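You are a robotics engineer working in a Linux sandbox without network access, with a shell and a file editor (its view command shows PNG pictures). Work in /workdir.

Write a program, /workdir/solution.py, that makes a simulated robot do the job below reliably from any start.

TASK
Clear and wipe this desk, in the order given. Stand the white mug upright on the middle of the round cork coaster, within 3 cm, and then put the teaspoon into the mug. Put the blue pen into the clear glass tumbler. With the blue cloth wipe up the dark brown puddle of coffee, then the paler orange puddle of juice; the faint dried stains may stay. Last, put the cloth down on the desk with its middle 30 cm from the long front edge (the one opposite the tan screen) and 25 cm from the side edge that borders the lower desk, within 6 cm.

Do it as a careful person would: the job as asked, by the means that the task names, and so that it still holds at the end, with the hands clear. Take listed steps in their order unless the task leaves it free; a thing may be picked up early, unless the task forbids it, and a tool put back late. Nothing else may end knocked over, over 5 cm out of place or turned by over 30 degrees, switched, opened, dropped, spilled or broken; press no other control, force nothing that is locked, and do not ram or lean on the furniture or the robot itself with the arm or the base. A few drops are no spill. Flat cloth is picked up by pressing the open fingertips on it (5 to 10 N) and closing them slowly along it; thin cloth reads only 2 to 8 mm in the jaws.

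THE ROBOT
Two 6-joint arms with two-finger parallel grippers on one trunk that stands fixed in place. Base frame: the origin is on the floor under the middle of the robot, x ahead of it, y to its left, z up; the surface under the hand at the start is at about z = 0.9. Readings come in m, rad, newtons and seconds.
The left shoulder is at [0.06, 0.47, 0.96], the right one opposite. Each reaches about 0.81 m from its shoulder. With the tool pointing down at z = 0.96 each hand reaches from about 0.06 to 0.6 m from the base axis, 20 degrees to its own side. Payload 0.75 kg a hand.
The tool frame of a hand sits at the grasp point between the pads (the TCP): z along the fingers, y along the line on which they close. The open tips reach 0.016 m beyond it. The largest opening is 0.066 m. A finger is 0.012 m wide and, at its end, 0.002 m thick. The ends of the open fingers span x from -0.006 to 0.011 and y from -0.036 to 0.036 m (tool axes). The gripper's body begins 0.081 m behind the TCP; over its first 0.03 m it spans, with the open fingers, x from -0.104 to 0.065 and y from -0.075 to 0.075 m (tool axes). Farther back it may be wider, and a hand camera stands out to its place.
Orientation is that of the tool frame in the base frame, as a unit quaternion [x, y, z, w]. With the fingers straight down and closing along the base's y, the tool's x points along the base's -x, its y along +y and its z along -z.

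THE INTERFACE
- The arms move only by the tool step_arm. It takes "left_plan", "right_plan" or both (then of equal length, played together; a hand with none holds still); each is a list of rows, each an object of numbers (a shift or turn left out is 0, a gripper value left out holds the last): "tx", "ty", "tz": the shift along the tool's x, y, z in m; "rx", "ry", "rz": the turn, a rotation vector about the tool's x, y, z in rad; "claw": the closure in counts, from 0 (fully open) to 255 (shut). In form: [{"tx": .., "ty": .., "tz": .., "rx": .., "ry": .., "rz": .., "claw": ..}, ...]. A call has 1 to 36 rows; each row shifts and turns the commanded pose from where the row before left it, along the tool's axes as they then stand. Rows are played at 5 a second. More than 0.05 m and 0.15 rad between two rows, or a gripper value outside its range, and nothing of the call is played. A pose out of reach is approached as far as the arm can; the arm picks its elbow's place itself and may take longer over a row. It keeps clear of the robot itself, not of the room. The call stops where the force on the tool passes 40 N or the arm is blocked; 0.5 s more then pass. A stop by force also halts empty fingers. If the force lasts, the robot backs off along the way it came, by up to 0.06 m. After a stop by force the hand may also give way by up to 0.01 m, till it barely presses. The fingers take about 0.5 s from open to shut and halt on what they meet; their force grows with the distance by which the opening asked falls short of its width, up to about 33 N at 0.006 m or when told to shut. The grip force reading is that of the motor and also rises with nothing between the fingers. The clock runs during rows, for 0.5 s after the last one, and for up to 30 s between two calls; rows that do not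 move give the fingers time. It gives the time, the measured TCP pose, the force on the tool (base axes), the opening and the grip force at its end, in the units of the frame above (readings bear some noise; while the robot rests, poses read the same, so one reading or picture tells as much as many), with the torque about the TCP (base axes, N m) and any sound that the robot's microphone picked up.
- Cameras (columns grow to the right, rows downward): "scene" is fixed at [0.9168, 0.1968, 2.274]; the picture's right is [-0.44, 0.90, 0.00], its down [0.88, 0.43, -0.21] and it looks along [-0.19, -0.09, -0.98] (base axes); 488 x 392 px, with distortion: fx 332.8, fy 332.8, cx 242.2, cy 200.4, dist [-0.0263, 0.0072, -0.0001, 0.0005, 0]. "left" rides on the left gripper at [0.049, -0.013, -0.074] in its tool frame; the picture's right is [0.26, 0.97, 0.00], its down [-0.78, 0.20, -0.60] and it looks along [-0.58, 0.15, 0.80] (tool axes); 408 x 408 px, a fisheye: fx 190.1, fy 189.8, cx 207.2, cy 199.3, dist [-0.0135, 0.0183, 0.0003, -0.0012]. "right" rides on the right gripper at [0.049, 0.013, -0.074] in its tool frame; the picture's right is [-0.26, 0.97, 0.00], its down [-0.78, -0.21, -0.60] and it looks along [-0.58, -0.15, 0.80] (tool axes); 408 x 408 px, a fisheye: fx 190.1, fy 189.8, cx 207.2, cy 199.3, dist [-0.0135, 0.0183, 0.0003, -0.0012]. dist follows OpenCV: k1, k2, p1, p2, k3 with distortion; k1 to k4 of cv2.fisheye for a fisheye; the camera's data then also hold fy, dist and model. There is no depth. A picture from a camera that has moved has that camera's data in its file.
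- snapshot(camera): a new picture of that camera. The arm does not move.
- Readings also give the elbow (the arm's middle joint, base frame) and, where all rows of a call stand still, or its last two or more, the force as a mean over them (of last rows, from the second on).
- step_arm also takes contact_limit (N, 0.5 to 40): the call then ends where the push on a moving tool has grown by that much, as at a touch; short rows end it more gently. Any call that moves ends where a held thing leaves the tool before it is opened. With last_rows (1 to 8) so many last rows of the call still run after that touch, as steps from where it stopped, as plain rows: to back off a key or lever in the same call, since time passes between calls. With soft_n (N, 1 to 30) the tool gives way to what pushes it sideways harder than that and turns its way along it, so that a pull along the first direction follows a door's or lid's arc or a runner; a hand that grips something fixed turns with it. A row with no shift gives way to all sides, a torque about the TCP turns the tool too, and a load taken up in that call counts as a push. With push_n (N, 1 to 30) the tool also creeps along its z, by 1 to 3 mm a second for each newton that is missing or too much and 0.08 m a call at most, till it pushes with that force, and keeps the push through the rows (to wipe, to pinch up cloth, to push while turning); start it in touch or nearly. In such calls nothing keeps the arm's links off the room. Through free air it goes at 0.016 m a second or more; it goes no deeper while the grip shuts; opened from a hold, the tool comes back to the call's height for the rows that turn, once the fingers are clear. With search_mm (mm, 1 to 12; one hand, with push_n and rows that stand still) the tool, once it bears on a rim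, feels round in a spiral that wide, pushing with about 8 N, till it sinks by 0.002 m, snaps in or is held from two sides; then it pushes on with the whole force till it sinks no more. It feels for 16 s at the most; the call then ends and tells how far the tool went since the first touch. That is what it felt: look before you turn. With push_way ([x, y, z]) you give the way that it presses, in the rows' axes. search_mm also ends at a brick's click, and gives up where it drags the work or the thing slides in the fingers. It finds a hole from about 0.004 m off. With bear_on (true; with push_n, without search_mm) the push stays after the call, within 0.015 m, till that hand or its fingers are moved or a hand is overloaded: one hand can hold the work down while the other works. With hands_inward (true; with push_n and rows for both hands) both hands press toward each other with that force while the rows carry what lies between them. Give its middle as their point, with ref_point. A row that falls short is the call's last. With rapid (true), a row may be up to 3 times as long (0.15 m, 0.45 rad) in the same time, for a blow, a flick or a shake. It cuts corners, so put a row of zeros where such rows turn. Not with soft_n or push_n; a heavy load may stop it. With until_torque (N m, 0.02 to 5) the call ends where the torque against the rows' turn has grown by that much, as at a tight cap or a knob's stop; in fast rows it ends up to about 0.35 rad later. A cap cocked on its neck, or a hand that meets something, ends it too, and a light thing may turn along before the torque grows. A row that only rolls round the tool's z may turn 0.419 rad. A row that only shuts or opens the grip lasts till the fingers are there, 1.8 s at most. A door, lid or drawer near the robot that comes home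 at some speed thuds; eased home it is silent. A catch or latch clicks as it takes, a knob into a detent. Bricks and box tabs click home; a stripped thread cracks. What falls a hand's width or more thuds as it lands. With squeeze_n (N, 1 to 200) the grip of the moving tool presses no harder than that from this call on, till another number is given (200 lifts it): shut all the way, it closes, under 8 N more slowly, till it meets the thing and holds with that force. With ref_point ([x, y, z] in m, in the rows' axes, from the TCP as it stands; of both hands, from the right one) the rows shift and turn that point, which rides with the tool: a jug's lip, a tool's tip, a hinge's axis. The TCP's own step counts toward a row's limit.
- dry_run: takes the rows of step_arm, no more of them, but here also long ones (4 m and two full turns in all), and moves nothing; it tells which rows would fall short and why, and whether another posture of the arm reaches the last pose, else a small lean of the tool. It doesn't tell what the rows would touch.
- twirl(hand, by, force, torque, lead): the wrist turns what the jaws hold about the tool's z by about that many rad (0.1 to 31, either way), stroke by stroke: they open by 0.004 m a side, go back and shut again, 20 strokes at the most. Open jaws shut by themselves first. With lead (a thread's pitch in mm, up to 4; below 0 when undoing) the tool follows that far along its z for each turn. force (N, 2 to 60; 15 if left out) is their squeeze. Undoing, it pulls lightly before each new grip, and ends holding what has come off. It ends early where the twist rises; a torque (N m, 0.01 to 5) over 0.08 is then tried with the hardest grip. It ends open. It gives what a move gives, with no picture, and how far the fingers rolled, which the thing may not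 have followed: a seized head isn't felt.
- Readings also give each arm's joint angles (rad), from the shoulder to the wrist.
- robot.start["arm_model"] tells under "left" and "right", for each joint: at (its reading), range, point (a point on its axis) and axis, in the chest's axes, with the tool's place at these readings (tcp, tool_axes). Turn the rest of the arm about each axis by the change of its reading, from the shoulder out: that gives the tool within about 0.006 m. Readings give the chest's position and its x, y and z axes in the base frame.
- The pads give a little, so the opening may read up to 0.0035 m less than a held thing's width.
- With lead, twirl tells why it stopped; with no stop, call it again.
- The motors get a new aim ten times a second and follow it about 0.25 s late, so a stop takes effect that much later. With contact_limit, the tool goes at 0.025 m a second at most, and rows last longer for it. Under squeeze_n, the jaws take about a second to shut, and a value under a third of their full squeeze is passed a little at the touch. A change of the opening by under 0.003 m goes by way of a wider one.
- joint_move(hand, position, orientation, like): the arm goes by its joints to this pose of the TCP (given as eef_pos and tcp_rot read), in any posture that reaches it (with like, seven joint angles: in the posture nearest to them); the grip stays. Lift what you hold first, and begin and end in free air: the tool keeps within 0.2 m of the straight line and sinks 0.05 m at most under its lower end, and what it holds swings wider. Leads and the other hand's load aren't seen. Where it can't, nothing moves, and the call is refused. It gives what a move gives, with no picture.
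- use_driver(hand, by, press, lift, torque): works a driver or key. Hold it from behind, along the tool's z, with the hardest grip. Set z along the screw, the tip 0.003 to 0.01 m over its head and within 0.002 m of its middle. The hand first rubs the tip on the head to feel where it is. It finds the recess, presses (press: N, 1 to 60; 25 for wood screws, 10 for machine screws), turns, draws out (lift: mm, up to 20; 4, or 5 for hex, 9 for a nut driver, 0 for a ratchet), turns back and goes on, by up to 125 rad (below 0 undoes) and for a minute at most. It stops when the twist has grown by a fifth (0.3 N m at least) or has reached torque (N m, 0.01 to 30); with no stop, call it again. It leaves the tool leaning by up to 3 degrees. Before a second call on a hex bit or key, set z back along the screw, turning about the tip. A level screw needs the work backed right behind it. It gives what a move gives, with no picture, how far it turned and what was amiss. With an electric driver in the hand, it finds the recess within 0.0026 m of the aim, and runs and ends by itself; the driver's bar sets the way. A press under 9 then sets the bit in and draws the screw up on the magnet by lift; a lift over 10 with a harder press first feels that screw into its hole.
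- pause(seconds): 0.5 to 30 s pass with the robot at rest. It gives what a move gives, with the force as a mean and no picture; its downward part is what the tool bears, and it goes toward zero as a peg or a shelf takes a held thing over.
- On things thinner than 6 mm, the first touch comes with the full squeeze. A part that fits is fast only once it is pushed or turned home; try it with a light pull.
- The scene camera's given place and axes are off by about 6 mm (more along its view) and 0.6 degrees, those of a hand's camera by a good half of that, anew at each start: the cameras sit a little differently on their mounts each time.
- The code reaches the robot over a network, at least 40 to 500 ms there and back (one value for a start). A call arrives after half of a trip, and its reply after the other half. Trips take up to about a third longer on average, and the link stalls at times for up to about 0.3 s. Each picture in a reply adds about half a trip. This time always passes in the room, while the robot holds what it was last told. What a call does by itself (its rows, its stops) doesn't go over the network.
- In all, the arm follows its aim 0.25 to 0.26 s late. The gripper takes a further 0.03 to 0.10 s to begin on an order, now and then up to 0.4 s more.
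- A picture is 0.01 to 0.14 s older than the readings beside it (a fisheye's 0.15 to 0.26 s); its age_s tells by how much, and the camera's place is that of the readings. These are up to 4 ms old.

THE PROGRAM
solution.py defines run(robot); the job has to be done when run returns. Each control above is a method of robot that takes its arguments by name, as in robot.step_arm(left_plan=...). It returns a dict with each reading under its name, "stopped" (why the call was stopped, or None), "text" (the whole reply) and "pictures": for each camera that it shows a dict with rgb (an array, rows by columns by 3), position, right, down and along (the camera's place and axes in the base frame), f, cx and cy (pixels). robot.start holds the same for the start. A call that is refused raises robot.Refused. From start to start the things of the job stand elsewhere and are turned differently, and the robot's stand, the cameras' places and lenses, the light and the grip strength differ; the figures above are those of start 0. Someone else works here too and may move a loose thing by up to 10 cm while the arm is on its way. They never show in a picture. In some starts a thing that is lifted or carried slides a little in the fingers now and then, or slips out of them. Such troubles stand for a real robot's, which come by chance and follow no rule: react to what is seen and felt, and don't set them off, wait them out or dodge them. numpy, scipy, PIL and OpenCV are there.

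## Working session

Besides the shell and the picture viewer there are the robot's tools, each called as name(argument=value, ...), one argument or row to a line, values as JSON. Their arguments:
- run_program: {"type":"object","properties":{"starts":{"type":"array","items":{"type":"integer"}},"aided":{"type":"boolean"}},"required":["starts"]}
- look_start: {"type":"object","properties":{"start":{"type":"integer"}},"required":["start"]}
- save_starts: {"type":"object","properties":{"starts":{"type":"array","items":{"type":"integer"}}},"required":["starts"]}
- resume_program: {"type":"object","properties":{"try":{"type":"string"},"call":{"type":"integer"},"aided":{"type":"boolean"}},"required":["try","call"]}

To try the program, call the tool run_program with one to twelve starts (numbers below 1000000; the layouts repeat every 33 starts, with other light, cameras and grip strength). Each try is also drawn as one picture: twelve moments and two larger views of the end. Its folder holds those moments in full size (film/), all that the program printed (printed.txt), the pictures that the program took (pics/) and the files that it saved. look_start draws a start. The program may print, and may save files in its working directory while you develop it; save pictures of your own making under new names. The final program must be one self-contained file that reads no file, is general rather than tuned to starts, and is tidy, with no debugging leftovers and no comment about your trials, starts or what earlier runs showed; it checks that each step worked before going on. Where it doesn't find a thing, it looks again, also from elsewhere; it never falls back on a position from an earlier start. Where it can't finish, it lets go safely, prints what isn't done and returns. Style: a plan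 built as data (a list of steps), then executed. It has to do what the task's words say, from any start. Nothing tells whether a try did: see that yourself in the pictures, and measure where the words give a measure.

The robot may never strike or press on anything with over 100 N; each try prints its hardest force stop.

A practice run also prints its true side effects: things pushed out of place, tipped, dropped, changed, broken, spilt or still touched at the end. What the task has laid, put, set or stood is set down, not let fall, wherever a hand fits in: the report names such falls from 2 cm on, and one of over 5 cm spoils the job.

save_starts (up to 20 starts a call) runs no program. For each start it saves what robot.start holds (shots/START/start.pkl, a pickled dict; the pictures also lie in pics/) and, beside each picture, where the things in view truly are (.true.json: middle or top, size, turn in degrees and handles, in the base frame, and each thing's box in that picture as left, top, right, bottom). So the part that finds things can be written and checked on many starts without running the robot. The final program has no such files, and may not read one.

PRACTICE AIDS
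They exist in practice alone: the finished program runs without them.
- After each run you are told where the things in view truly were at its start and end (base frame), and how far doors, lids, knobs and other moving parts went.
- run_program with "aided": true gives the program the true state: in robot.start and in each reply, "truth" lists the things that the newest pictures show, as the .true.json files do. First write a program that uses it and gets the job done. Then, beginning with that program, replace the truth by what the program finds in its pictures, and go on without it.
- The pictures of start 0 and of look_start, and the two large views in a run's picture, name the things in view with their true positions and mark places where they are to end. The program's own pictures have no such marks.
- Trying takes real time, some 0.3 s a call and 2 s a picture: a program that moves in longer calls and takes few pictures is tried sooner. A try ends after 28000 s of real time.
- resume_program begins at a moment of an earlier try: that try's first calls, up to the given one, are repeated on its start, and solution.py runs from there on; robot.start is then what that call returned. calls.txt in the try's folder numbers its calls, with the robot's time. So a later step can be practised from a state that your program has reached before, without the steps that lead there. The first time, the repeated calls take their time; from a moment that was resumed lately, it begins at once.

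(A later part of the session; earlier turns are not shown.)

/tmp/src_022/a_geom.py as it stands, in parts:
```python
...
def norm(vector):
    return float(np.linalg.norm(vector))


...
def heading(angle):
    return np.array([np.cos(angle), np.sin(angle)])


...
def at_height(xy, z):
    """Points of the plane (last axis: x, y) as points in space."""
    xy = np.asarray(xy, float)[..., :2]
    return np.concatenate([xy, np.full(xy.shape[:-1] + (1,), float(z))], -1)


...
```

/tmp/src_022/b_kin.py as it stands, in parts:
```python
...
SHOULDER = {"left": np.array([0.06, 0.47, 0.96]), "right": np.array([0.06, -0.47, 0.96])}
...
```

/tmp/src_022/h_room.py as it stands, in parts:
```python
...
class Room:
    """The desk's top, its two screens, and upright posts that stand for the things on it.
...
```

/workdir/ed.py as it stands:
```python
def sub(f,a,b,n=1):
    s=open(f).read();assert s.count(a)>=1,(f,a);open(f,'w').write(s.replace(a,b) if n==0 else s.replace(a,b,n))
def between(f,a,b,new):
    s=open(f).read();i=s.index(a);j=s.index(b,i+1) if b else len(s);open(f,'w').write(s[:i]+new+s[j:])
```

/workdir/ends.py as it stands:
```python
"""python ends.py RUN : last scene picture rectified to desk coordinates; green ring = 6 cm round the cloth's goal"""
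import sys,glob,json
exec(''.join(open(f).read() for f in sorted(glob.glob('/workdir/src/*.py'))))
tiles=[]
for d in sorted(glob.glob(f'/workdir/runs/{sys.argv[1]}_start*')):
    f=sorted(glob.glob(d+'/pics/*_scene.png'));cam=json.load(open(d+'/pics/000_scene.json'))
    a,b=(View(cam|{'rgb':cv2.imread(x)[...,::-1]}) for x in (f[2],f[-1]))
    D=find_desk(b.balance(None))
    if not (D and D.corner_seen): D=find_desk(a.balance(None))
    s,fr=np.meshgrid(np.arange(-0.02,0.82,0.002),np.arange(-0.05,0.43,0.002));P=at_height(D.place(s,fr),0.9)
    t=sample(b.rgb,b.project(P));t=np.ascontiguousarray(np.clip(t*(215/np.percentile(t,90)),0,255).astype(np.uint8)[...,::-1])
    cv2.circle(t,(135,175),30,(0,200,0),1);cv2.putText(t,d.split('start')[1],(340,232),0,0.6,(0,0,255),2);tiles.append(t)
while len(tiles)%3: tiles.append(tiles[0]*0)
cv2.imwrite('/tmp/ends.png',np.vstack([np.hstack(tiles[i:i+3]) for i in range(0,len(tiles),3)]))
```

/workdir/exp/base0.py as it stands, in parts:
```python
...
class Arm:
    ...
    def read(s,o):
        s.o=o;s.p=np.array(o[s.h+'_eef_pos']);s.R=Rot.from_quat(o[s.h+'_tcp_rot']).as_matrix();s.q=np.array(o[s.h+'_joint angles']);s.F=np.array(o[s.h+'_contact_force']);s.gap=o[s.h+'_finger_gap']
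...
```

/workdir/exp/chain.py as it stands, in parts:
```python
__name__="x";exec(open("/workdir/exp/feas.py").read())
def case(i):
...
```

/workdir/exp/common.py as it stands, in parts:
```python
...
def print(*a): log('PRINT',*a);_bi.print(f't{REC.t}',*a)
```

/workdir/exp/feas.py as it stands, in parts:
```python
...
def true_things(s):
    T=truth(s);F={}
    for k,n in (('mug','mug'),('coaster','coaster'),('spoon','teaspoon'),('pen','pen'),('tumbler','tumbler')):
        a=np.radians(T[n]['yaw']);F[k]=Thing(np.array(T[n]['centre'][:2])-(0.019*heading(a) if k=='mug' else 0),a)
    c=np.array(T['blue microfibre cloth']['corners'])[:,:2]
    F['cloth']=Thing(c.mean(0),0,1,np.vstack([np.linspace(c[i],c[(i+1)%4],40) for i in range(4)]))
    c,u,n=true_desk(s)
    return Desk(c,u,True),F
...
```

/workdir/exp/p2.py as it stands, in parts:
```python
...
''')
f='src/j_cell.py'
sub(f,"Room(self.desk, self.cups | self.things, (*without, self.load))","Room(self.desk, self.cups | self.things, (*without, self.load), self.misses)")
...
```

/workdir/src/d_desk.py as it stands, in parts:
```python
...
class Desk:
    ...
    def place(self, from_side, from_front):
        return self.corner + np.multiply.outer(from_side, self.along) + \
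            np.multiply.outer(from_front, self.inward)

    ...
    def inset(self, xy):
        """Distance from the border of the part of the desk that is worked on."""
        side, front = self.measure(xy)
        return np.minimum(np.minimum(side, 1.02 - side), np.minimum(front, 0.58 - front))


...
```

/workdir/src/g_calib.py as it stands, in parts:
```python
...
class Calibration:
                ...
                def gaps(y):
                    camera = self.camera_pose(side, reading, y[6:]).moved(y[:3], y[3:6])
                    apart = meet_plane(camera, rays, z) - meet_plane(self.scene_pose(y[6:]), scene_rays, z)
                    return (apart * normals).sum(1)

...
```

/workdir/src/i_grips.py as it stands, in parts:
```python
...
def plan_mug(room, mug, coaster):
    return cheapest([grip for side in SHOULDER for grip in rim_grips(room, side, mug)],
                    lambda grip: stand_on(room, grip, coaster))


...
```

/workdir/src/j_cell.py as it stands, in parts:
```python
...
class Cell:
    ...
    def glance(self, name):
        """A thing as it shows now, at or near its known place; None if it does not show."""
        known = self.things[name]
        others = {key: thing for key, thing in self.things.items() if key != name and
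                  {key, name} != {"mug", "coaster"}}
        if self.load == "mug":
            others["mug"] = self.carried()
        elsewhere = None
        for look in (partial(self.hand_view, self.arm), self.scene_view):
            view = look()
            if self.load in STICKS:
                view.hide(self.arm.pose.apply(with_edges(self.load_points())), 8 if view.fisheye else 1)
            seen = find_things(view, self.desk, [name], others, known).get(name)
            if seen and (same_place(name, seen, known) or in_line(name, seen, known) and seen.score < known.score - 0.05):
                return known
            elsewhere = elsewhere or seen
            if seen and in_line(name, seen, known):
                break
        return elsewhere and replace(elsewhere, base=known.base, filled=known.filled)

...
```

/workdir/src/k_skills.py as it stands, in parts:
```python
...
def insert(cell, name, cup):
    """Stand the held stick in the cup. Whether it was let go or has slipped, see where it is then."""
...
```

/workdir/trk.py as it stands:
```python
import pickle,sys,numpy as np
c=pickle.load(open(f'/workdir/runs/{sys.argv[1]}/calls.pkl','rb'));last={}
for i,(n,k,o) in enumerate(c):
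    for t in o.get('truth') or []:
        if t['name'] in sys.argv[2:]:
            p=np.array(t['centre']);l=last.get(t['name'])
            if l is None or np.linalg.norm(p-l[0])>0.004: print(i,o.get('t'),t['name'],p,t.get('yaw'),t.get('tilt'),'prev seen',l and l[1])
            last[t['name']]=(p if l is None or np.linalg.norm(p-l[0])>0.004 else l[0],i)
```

```bash
cd /workdir && python ends.py 025; python trk.py 025_start1989 pen teaspoon | tail -3; for s in 1991 1985; do echo == $s; grep -B1 -A1 -E "!! call" runs/025_start$s/log.txt | cut -c1-165 | head -24; done; for s in 2000 2004; do grep -E "PLAN|PRINT" runs/025_start$s/log.txt | cut -c1-110; done
```

```text
116 175.6 pen [0.191 0.844 0.989] 64.0 90 prev seen 115
117 177.2 pen [0.192 0.844 0.983] 0.0 89 prev seen 116
119 180.1 pen [0.216 0.838 0.979] -13.0 70 prev seen 118
== 1991
       held spoon off [8 6 1] {'centre': [0.416, 0.018, 0.939], 'yaw': 40.0, 'tilt': 2, 'foot_top_z': [0.931, 0.946]}
  !! call 79 step_arm stopped in row 5 (left hand): the force on the tool passed its limit at 40 N (the readings are from after the stop); the commanded pose is now 
  !! call 81 joint_move stopped (left hand): the force on the tool passed its limit at 40 N (the readings are from after the stop); the commanded pose is now the mea
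  #83 t159.9 w294 put_into/set_down/lower/reach_first left p [0.405 0.01  0.934] err [1 0 4] F [ 29.7 -29.2   3.2] gap 0.0055
       held spoon off [8 6 1] {'centre': [0.412, 0.015, 0.922], 'yaw': 40.0, 'tilt': 1, 'foot_top_z': [0.914, 0.929]}
  !! call 84 joint_move stopped (left hand): the force on the tool passed its limit at 40 N (the readings are from after the stop); the commanded pose is now the mea
  #89 t166.6 w303 put_into/set_down/lower/touch/glide left p [0.405 0.01  0.925] err [1 0 7] F [ 20.8 -20.7   2.7] gap 0.0055
--
   GLANCE hand ['tumbler'] {'tumbler': (array([8, 0]), 0.39, 0.0)} true [3 2]
  !! call 175 joint_move stopped (left hand): the force on the tool passed its limit at 40 N (the readings are from after the stop); the commanded pose is now the me
  !! call 176 joint_move stopped (left hand): the force on the tool passed its limit at 40 N (the readings are from after the stop); the commanded pose is now the me
  !! call 177 joint_move stopped (left hand): the force on the tool passed its limit at 40 N (the readings are from after the stop); the commanded pose is now the me
  !! call 179 joint_move stopped (left hand): the force on the tool passed its limit at 40 N (the readings are from after the stop); the commanded pose is now the me
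  !! call 180 joint_move stopped (left hand): the force on the tool passed its limit at 40 N (the readings are from after the stop); the commanded pose is now the me
  !! call 182 joint_move stopped (left hand): the force on the tool passed its limit at 40 N (the readings are from after the stop); the commanded pose is now the me
  #192 t319.9 w581 put_into/insert/lower/reach_first left p [0.659 0.086 1.046] err [2 0 1] F [ 9.9 -6.1  9.7] gap 0.0078
== 1985
       held mug off [-6 -6 -2] {'centre': [0.462, -0.026, 0.977], 'yaw': -54.0, 'tilt': 9, 'foot_top_z': [0.923, 1.031]}
  !! call 43 step_arm stopped in row 1 (right hand): the held thing left the tool; the commanded pose is now the measured one
PRINT While trying to stand the mug on the coaster: the right arm stopped: stopped in row 1 (right hand): the held thing left the tool; the commanded pose is now the
--
       held mug off [-3 -5 -2] {'centre': [0.665, -0.097, 0.974], 'yaw': -3.0, 'tilt': 1, 'foot_top_z': [0.926, 1.023]}
  !! call 89 step_arm stopped in row 3 (right hand): the force on the tool passed its limit at 40 N (the readings are from after the stop); the commanded pose is now
  !! call 91 joint_move stopped (right hand): the force on the tool passed its limit at 40 N (the readings are from after the stop); the commanded pose is now the me
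  !! call 92 joint_move stopped (right hand): the force on the tool passed its limit at 40 N (the readings are from after the stop); the commanded pose is now the me
  !! call 94 joint_move stopped (right hand): the force on the tool passed its limit at 40 N (the readings are from after the stop); the commanded pose is now the me
  !! call 95 joint_move stopped (right hand): the force on the tool passed its limit at 40 N (the readings are from after the stop); the commanded pose is now the me
  !! call 97 joint_move stopped (right hand): the force on the tool passed its limit at 40 N (the readings are from after the stop); the commanded pose is now the me
  #100 t187.0 w376 stand_mug/bring_to/carry right p [ 0.635 -0.058  1.021] err [-3  2 -1] F [31.8 21.7  2. ] gap 0.0078
--
   GLANCE scene ['coaster'] {'coaster': (array([75, 38]), np.float64(0.37), 0.0)} true [77 34]
  !! call 109 joint_move stopped (right hand): the force on the tool passed its limit at 40 N (the readings are from after the stop); the commanded pose is now the m
  !! call 110 joint_move stopped (right hand): the force on the tool passed its limit at 40 N (the readings are from after the stop); the commanded pose is now the m
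  #112 t196.4 w403 stand_mug/bring_to/carry right p [ 0.634 -0.057  1.02 ] err [ 0  0 -1] F [32.1 22.   1.3] gap 0.0078
PLAN mug insert right cost 2.74 tilt 56 [ 1.07  0.59  1.26 -0.9   1.71 -1.13] -> [ 0.58  0.76  0.86 -0.2   0.7
PRINT While trying to stand the mug on the coaster: the fingers did not get over the mug's rim
PLAN mug insert right cost 2.74 tilt 56 [ 1.05  0.41  1.53 -1.08  1.02  1.66] -> [ 0.62  0.76  0.82  0.13  0.7
PLANNED spoon relay left cost 1.52 tilt 25 [ 0.88  0.46  1.46 -0.05  0.79  0.12] -> [ 1.12  0.81  0.84 -0.32  
PLANNED spoon insert right cost 0.60 tilt 12 [ 0.96  0.6   1.17 -0.21  1.31  1.32] -> [ 0.8   0.74  1.07 -1.52
PRINT While trying to put the teaspoon into the mug: the spoon is not in the hand
PLANNED spoon insert right cost 0.61 tilt 12 [ 0.83  0.51  1.34 -0.22  1.27  1.46] -> [ 0.8   0.74  1.07 -1.52
PLANNED pen insert left cost 0.73 tilt 25 [ 0.76  0.6   1.23  0.07  0.88 -0.16] -> [0.36 0.54 1.29 1.2  0.74 1
PRINT On the way to the tumbler: the left arm stopped: stopped in row 36 (left hand): the held thing left the 
PLAN tumbler insert left cost 3.04 tilt 41 [ 0.52  0.65  1.02  0.44  0.88 -0.7 ] -> [ 0.92  0.64  0.99 -0.07  
PLANNED pen relay left cost 1.43 tilt 38 [ 0.72  0.77  0.99 -0.67  1.2   1.4 ] -> [ 0.33  0.89  0.77  0.01  0.
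PLAN tumbler insert left cost 0.91 tilt 41 [ 0.87  0.58  1.14  0.17  0.72 -0.26] -> [ 0.58  0.67  0.94  0.17  
PLANNED pen insert left cost 0.66 tilt 38 [ 0.34  0.83  0.88  0.02  0.77 -0.03] -> [0.47 0.47 1.26 0.53 0.6  2
PLAN cloth insert right cost 0.41 tilt 0 [ 0.43  0.04  1.97  0.    1.13 -0.16] -> [ 0.42  0.44  1.4   0.    1.
PRINT The desk is cleared and wiped.
PLAN mug insert right cost 0.14 tilt 15 [ 0.13 -0.19  2.07  0.09  1.02 -0.35] -> [ 0.27  0.48  1.14  0.01  1.2
PLANNED spoon insert right cost 0.53 tilt 12 [ 0.98  0.4   1.51 -0.12  1.4  -0.56] -> [ 0.59  0.56  1.36 -1.4 
PRINT On the way to the mug: the right arm stopped: stopped in row 1 (right hand): the held thing left the too
PLANNED pen insert right cost 0.96 tilt 25 [ 0.61  0.05  2.07 -0.24  0.62  0.49] -> [ 1.04  0.56  1.25 -1.09  
PRINT While trying to put the pen into the tumbler: the tumbler does not show where it was
PLANNED pen insert right cost 0.68 tilt 12 [ 0.61  0.16  1.87 -0.14  0.94  0.64] -> [ 0.97  0.57  1.4  -1.4   
PLAN cloth insert right cost 0.61 tilt 0 [-0.3   0.53  1.24 -0.    1.37  1.48] -> [-0.08  0.61  1.1  -0.    1.
PRINT The desk is cleared and wiped.
```

View /tmp/ends.png

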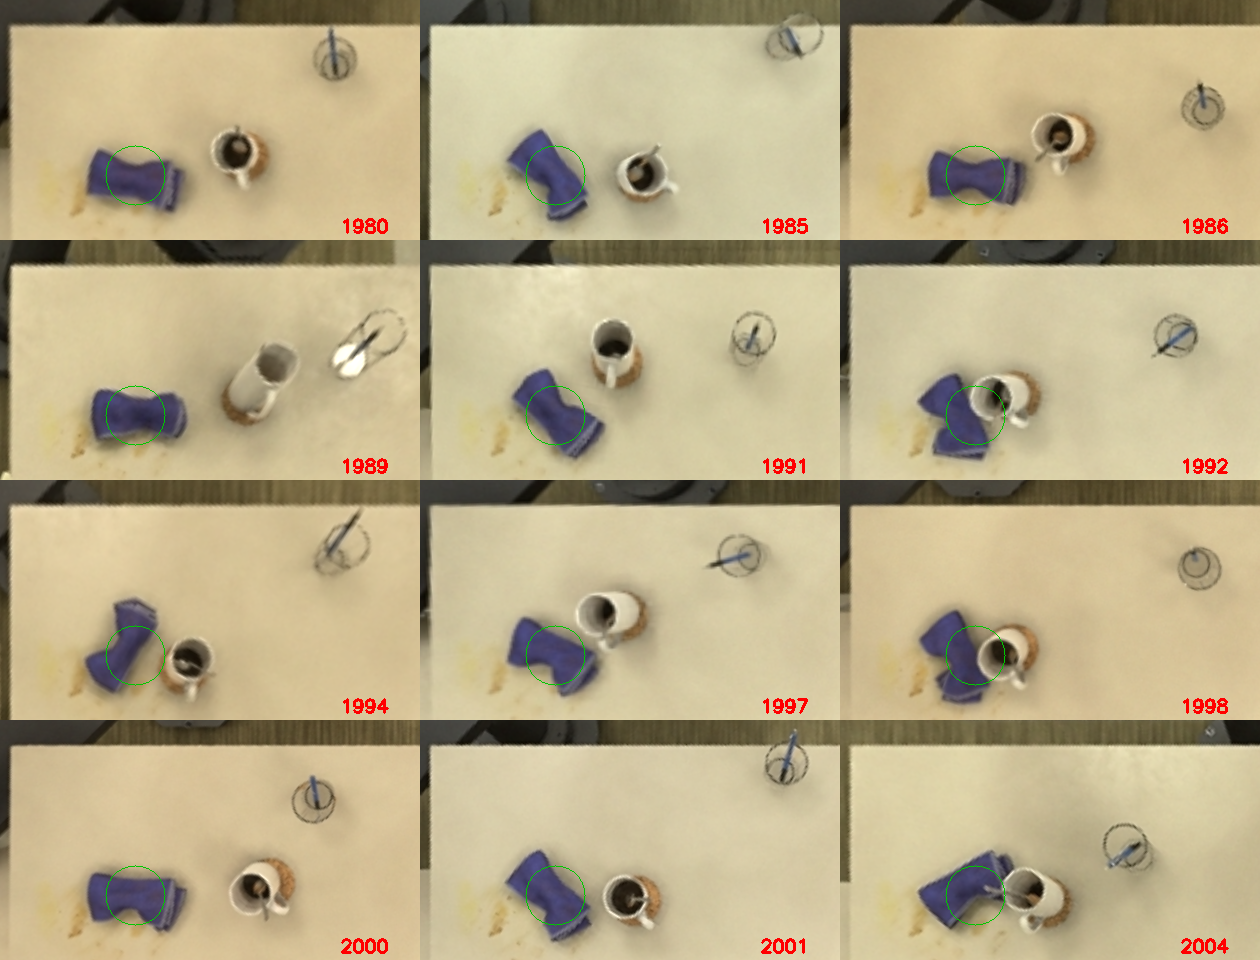

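```bash
cd /workdir && python trk.py 025_start1989 teaspoon mug | tail -30 | grep -E "teaspoon" | tail -3;  python trk.py 025_start1985 coaster | head; awk '/PLAN mug/{f=1} /PLANNED spoon/{f=0} f' runs/025_start1985/log.txt | grep -E "PLAN|PRINT|MAP|GLANCE|held|grip" | cut -c1-150 | head -48
```

```text
81 128.8 teaspoon [0.38  0.748 0.994] -40.0 94 prev seen 80
82 130.4 teaspoon [0.381 0.749 0.983] -38.0 94 prev seen 81
86 134.7 teaspoon [0.396 0.73  0.979] 124.0 74 prev seen 85
0 0.0 coaster [ 0.682 -0.093  0.903] 91.0 0 prev seen None
74 148.2 coaster [ 0.686 -0.091  0.903] 92.0 0 prev seen 73
76 151.3 coaster [ 0.68  -0.094  0.903] 101.0 0 prev seen 75
86 170.7 coaster [ 0.676 -0.091  0.903] 96.0 0 prev seen 85
87 173.7 coaster [ 0.688 -0.082  0.903] 102.0 0 prev seen 86
155 234.0 coaster [ 0.684 -0.085  0.903] 110.0 0 prev seen 154
PLAN mug insert right cost 2.86 tilt 56 [ 1.09  0.54  1.3  -0.98  0.74  1.31] -> [ 0.6   0.74  0.89  0.06  0.57 -0.09] cpu 3.1
   GLANCE hand ['mug'] {'mug': (array([5, 5]), np.float64(0.32), 2.01)} true [1 3]
  #38 t92.1 w180 stand_mug/take_by_rim/take right grip (0.0, 4) p [0.445 0.026 0.994] gap 0.0115
       held mug off [ 6 -2 -4] {'centre': [0.465, -0.025, 0.965], 'yaw': -54.0, 'tilt': 9, 'foot_top_z': [0.911, 1.02]}
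       held mug off [-6 -6 -2] {'centre': [0.462, -0.026, 0.977], 'yaw': -54.0, 'tilt': 9, 'foot_top_z': [0.923, 1.031]}
  !! call 43 step_arm stopped in row 1 (right hand): the held thing left the tool; the commanded pose is now the measured one
PRINT While trying to stand the mug on the coaster: the right arm stopped: stopped in row 1 (right hand): the held thing left the tool; the commanded 
  #44 t100.7 w199 come_to_rest/recover/let_go right grip (0.052, 4) p [0.44  0.023 1.04 ] gap 0.0518
MAP  mug [-1 -3](0.26) coaster [-1  3](0.55) spoon [-1  3](0.83) pen [-5  3](0.61) tumbler [-3  1](0.63) cloth [2 4](1.00) coffee @[0.19 0.11] juice @
PLAN mug insert right cost 2.86 tilt 56 [ 1.07  0.57  1.25 -0.92  0.67  1.19] -> [ 0.57  0.74  0.9   0.21  0.58 -0.28] cpu 2.5
   GLANCE hand ['mug'] {'mug': (array([4, 6]), np.float64(0.31), -0.87)} true [1 3]
  #53 t122.2 w230 stand_mug/take_by_rim/take right grip (0.0, 4) p [0.451 0.045 0.996] gap 0.0109
       held mug off [ 8  1 -5] {'centre': [0.472, -0.015, 0.964], 'yaw': -49.0, 'tilt': 8, 'foot_top_z': [0.911, 1.018]}
       held mug off [-2 -2  0] {'centre': [0.477, -0.011, 0.969], 'yaw': -49.0, 'tilt': 1, 'foot_top_z': [0.921, 1.018]}
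       held mug off [-3 -6 -1] {'centre': [0.596, -0.047, 0.977], 'yaw': -11.0, 'tilt': 10, 'foot_top_z': [0.918, 1.036]}
   GLANCE hand ['coaster'] {'coaster': (array([4, 4]), np.float64(0.64), 0.0)} true [ 1 -3]
       held mug off [-2 -7 -2] {'centre': [0.625, -0.067, 0.974], 'yaw': -10.0, 'tilt': 9, 'foot_top_z': [0.915, 1.032]}
   GLANCE hand ['coaster'] {'coaster': (array([5, 3]), np.float64(0.61), 0.0)} true [ 1 -3]
       held mug off [-1 -7 -1] {'centre': [0.651, -0.088, 0.976], 'yaw': -10.0, 'tilt': 10, 'foot_top_z': [0.918, 1.034]}
   GLANCE hand ['coaster'] {'coaster': (array([-3,  2]), 0.97, 0.0)} true [ 1 -3]
       held mug off [-4 -7 -1] {'centre': [0.678, -0.108, 0.979], 'yaw': -10.0, 'tilt': 9, 'foot_top_z': [0.921, 1.037]}
   GLANCE hand ['coaster'] {'coaster': (array([-1,  1]), 1.17, 0.0)} true [ 1 -3]
       held mug off [-3 -6 -1] {'centre': [0.674, -0.112, 0.973], 'yaw': -25.0, 'tilt': 10, 'foot_top_z': [0.915, 1.03]}
       held mug off [-4 -6 -2] {'centre': [0.675, -0.111, 0.96], 'yaw': -25.0, 'tilt': 10, 'foot_top_z': [0.903, 1.017]}
       held mug off [-3 -6  0] {'centre': [0.677, -0.11, 0.96], 'yaw': -25.0, 'tilt': 10, 'foot_top_z': [0.902, 1.017]}
       held mug off [-2 -6  0] {'centre': [0.679, -0.109, 0.96], 'yaw': -25.0, 'tilt': 10, 'foot_top_z': [0.902, 1.018]}
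       held mug off [-3 -6  0] {'centre': [0.679, -0.108, 0.96], 'yaw': -25.0, 'tilt': 10, 'foot_top_z': [0.901, 1.019]}
  #76 t151.3 w311 stand_mug/let_go right grip (0.052, 4) p [ 0.634 -0.071  1.001] gap 0.0522
MAP  mug [-1  2](0.38) coaster [2 0](1.03) spoon [-1  3](0.84) pen [-5  3](0.61) tumbler [-3  1](0.63) cloth [2 4](1.00) coffee @[0.19 0.11] juice @[0
PLAN mug insert right cost 2.56 tilt 56 [ 0.62  0.77  0.88 -0.02  0.52  0.02] -> [ 0.59  0.76  0.87  0.08  0.58 -0.11] cpu 0.3
   GLANCE hand ['mug'] {} true [ 1 -2]
   GLANCE scene ['mug'] {'mug': (array([3, 1]), np.float64(0.35), 0.09)} true [ 1 -2]
  #86 t170.7 w343 stand_mug/take_by_rim/take right grip (0.0, 4) p [ 0.642 -0.053  0.999] gap 0.0113
       held mug off [-3 -5 -2] {'centre': [0.665, -0.097, 0.974], 'yaw': -3.0, 'tilt': 1, 'foot_top_z': [0.926, 1.023]}
       held mug off [-4 -9  1] {'centre': [0.672, -0.087, 0.974], 'yaw': 10.0, 'tilt': 4, 'foot_top_z': [0.922, 1.026]}
   GLANCE hand ['coaster'] {'coaster': (array([-70, -22]), 0.11, 0.0)} true [ 6 12]
   GLANCE scene ['coaster'] {'coaster': (array([ 5, 16]), np.float64(0.37), 0.0)} true [ 6 12]
       held mug off [-2 -9 -1] {'centre': [0.669, -0.088, 0.971], 'yaw': 11.0, 'tilt': 2, 'foot_top_z': [0.922, 1.02]}
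   GLANCE hand ['coaster'] {} true [77 34]
   GLANCE scene ['coaster'] {'coaster': (array([75, 38]), np.float64(0.37), 0.0)} true [77 34]
       held mug off [-1 -8  0] {'centre': [0.673, -0.084, 0.974], 'yaw': 12.0, 'tilt': 4, 'foot_top_z': [0.922, 1.026]}
   GLANCE hand ['coaster'] {'coaster': (array([-71, -41]), 0.16, 0.0)} true [ 3 -4]
   GLANCE scene ['coaster'] {'coaster': (array([3, 2]), np.float64(0.39), 0.0)} true [ 3 -4]
       held mug off [-1 -8  0] {'centre': [0.676, -0.081, 0.979], 'yaw': 13.0, 'tilt': 9, 'foot_top_z': [0.92, 1.037]}
   GLANCE hand ['coaster'] {'coaster': (array([-1,  1]), 0.76, 0.0)} true [ 3 -4]
       held mug off [-2 -8 -1] {'centre': [0.676, -0.083, 0.979], 'yaw': 12.0, 'tilt': 9, 'foot_top_z': [0.921, 1.037]}
   GLANCE hand ['coaster'] {'coaster': (array([0, 2]), 0.74, 0.0)} true [ 3 -4]
       held mug off [-2 -9  0] {'centre': [0.682, -0.089, 0.976], 'yaw': 25.0, 'tilt': 5, 'foot_top_z': [0.923, 1.029]}
```

```bash
cd /workdir && python - <<'E'
import sys;sys.path.insert(0,'/workdir')
from ed import *
J='src/j_cell.py'
sub(J,'''            elsewhere = elsewhere or seen
''','''            if seen and (not elsewhere or norm(seen.xy - elsewhere.xy) > 0.03 and seen.score > elsewhere.score):
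                elsewhere = seen
''',1)
E
cat > exp/moved.py <<'E'
__name__="x";exec(open("/workdir/exp/feas.py").read())
def case(i):
    rng=np.random.default_rng(i);s=i%33;D,F=true_things(s);name=('mug','coaster')[(i//33)%2]
    rad={'mug':0.045,'coaster':0.05}[name];pud=[D.place(0.06,0.06),D.place(0.19,0.11)]
    while True:
        T=replace(F[name],xy=F[name].xy+rng.uniform(0.05,0.1)*heading(rng.uniform(0,7)))
        oth='coaster' if name=='mug' else 'mug'
        if D.inset(T.xy)>rad and Room(D,F,(name,)).gaps(at_height([T.xy],0.905))[0]>rad+0.01 and norm(T.xy-F[oth].xy)>0.11 and min(norm(T.xy-p) for p in pud)>0.07: break
    F[name]=T;return D,F,name
if len(sys.argv)>1:
  for i in range(int(sys.argv[1]),int(sys.argv[2])):
    D,F,name=case(i);g=plan_mug(Room(D,F,('mug',)),F['mug'],F['coaster'])
    print(i,i%33,name,'FAIL' if g is None else f'{g.side} {g.cost:.1f}',*[f'{k} '+'/'.join(f'{norm(F[k].xy-s[:2]):.2f}' for s in SHOULDER.values()) for k in ('mug','coaster')],flush=True)
E
(timeout 560 python exp/moved.py 0 132 > /tmp/m1.txt 2>&1 &) ; timeout 560 python exp/moved.py 132 264 > /tmp/m2.txt 2>&1; sleep 10; cat /tmp/m[12].txt | wc -l; cat /tmp/m[12].txt | awk '$4=="FAIL" || $5>4'
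```

```text
264
35 2 coaster FAIL mug 0.60/0.64 coaster 0.83/0.83
43 10 coaster right 5.0 mug 0.73/0.50 coaster 0.80/0.77
46 13 coaster right 7.7 mug 0.75/0.54 coaster 0.79/0.81
120 21 coaster right 10.4 mug 0.62/0.60 coaster 0.88/0.82
170 5 coaster right 10.4 mug 0.62/0.60 coaster 0.88/0.82
178 13 coaster right 6.4 mug 0.75/0.54 coaster 0.81/0.79
179 14 coaster right 4.9 mug 0.71/0.61 coaster 0.90/0.77
251 20 coaster right 5.4 mug 0.70/0.51 coaster 0.87/0.78
256 25 coaster right 4.3 mug 0.58/0.59 coaster 0.84/0.76
```

```bash
cd /workdir && ls && ls src keep && diff -r src keep/src_024; wc -l keep/solution_024.py solution.py
```

```text
chk.py
dev.py
ed.py
ends.py
exp
keep
lg.py
mk.py
mont.py
pics
runs
shots
solution.py
src
start0
tab.py
trk.py
v
keep:
solution_024.py
src_024

src:
a_geom.py
b_kin.py
c_cam.py
d_desk.py
e_find.py
f_arm.py
g_calib.py
h_room.py
i_grips.py
i_grips2.py
j_cell.py
k_skills.py
l_plan.py
diff -r src/j_cell.py keep/src_024/j_cell.py
132,133c132
<             if seen and (not elsewhere or norm(seen.xy - elsewhere.xy) > 0.03 and seen.score > elsewhere.score):
<                 elsewhere = seen
---
>             elsewhere = elsewhere or seen
  2385 keep/solution_024.py
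  2487 solution.py
  4872 total
```

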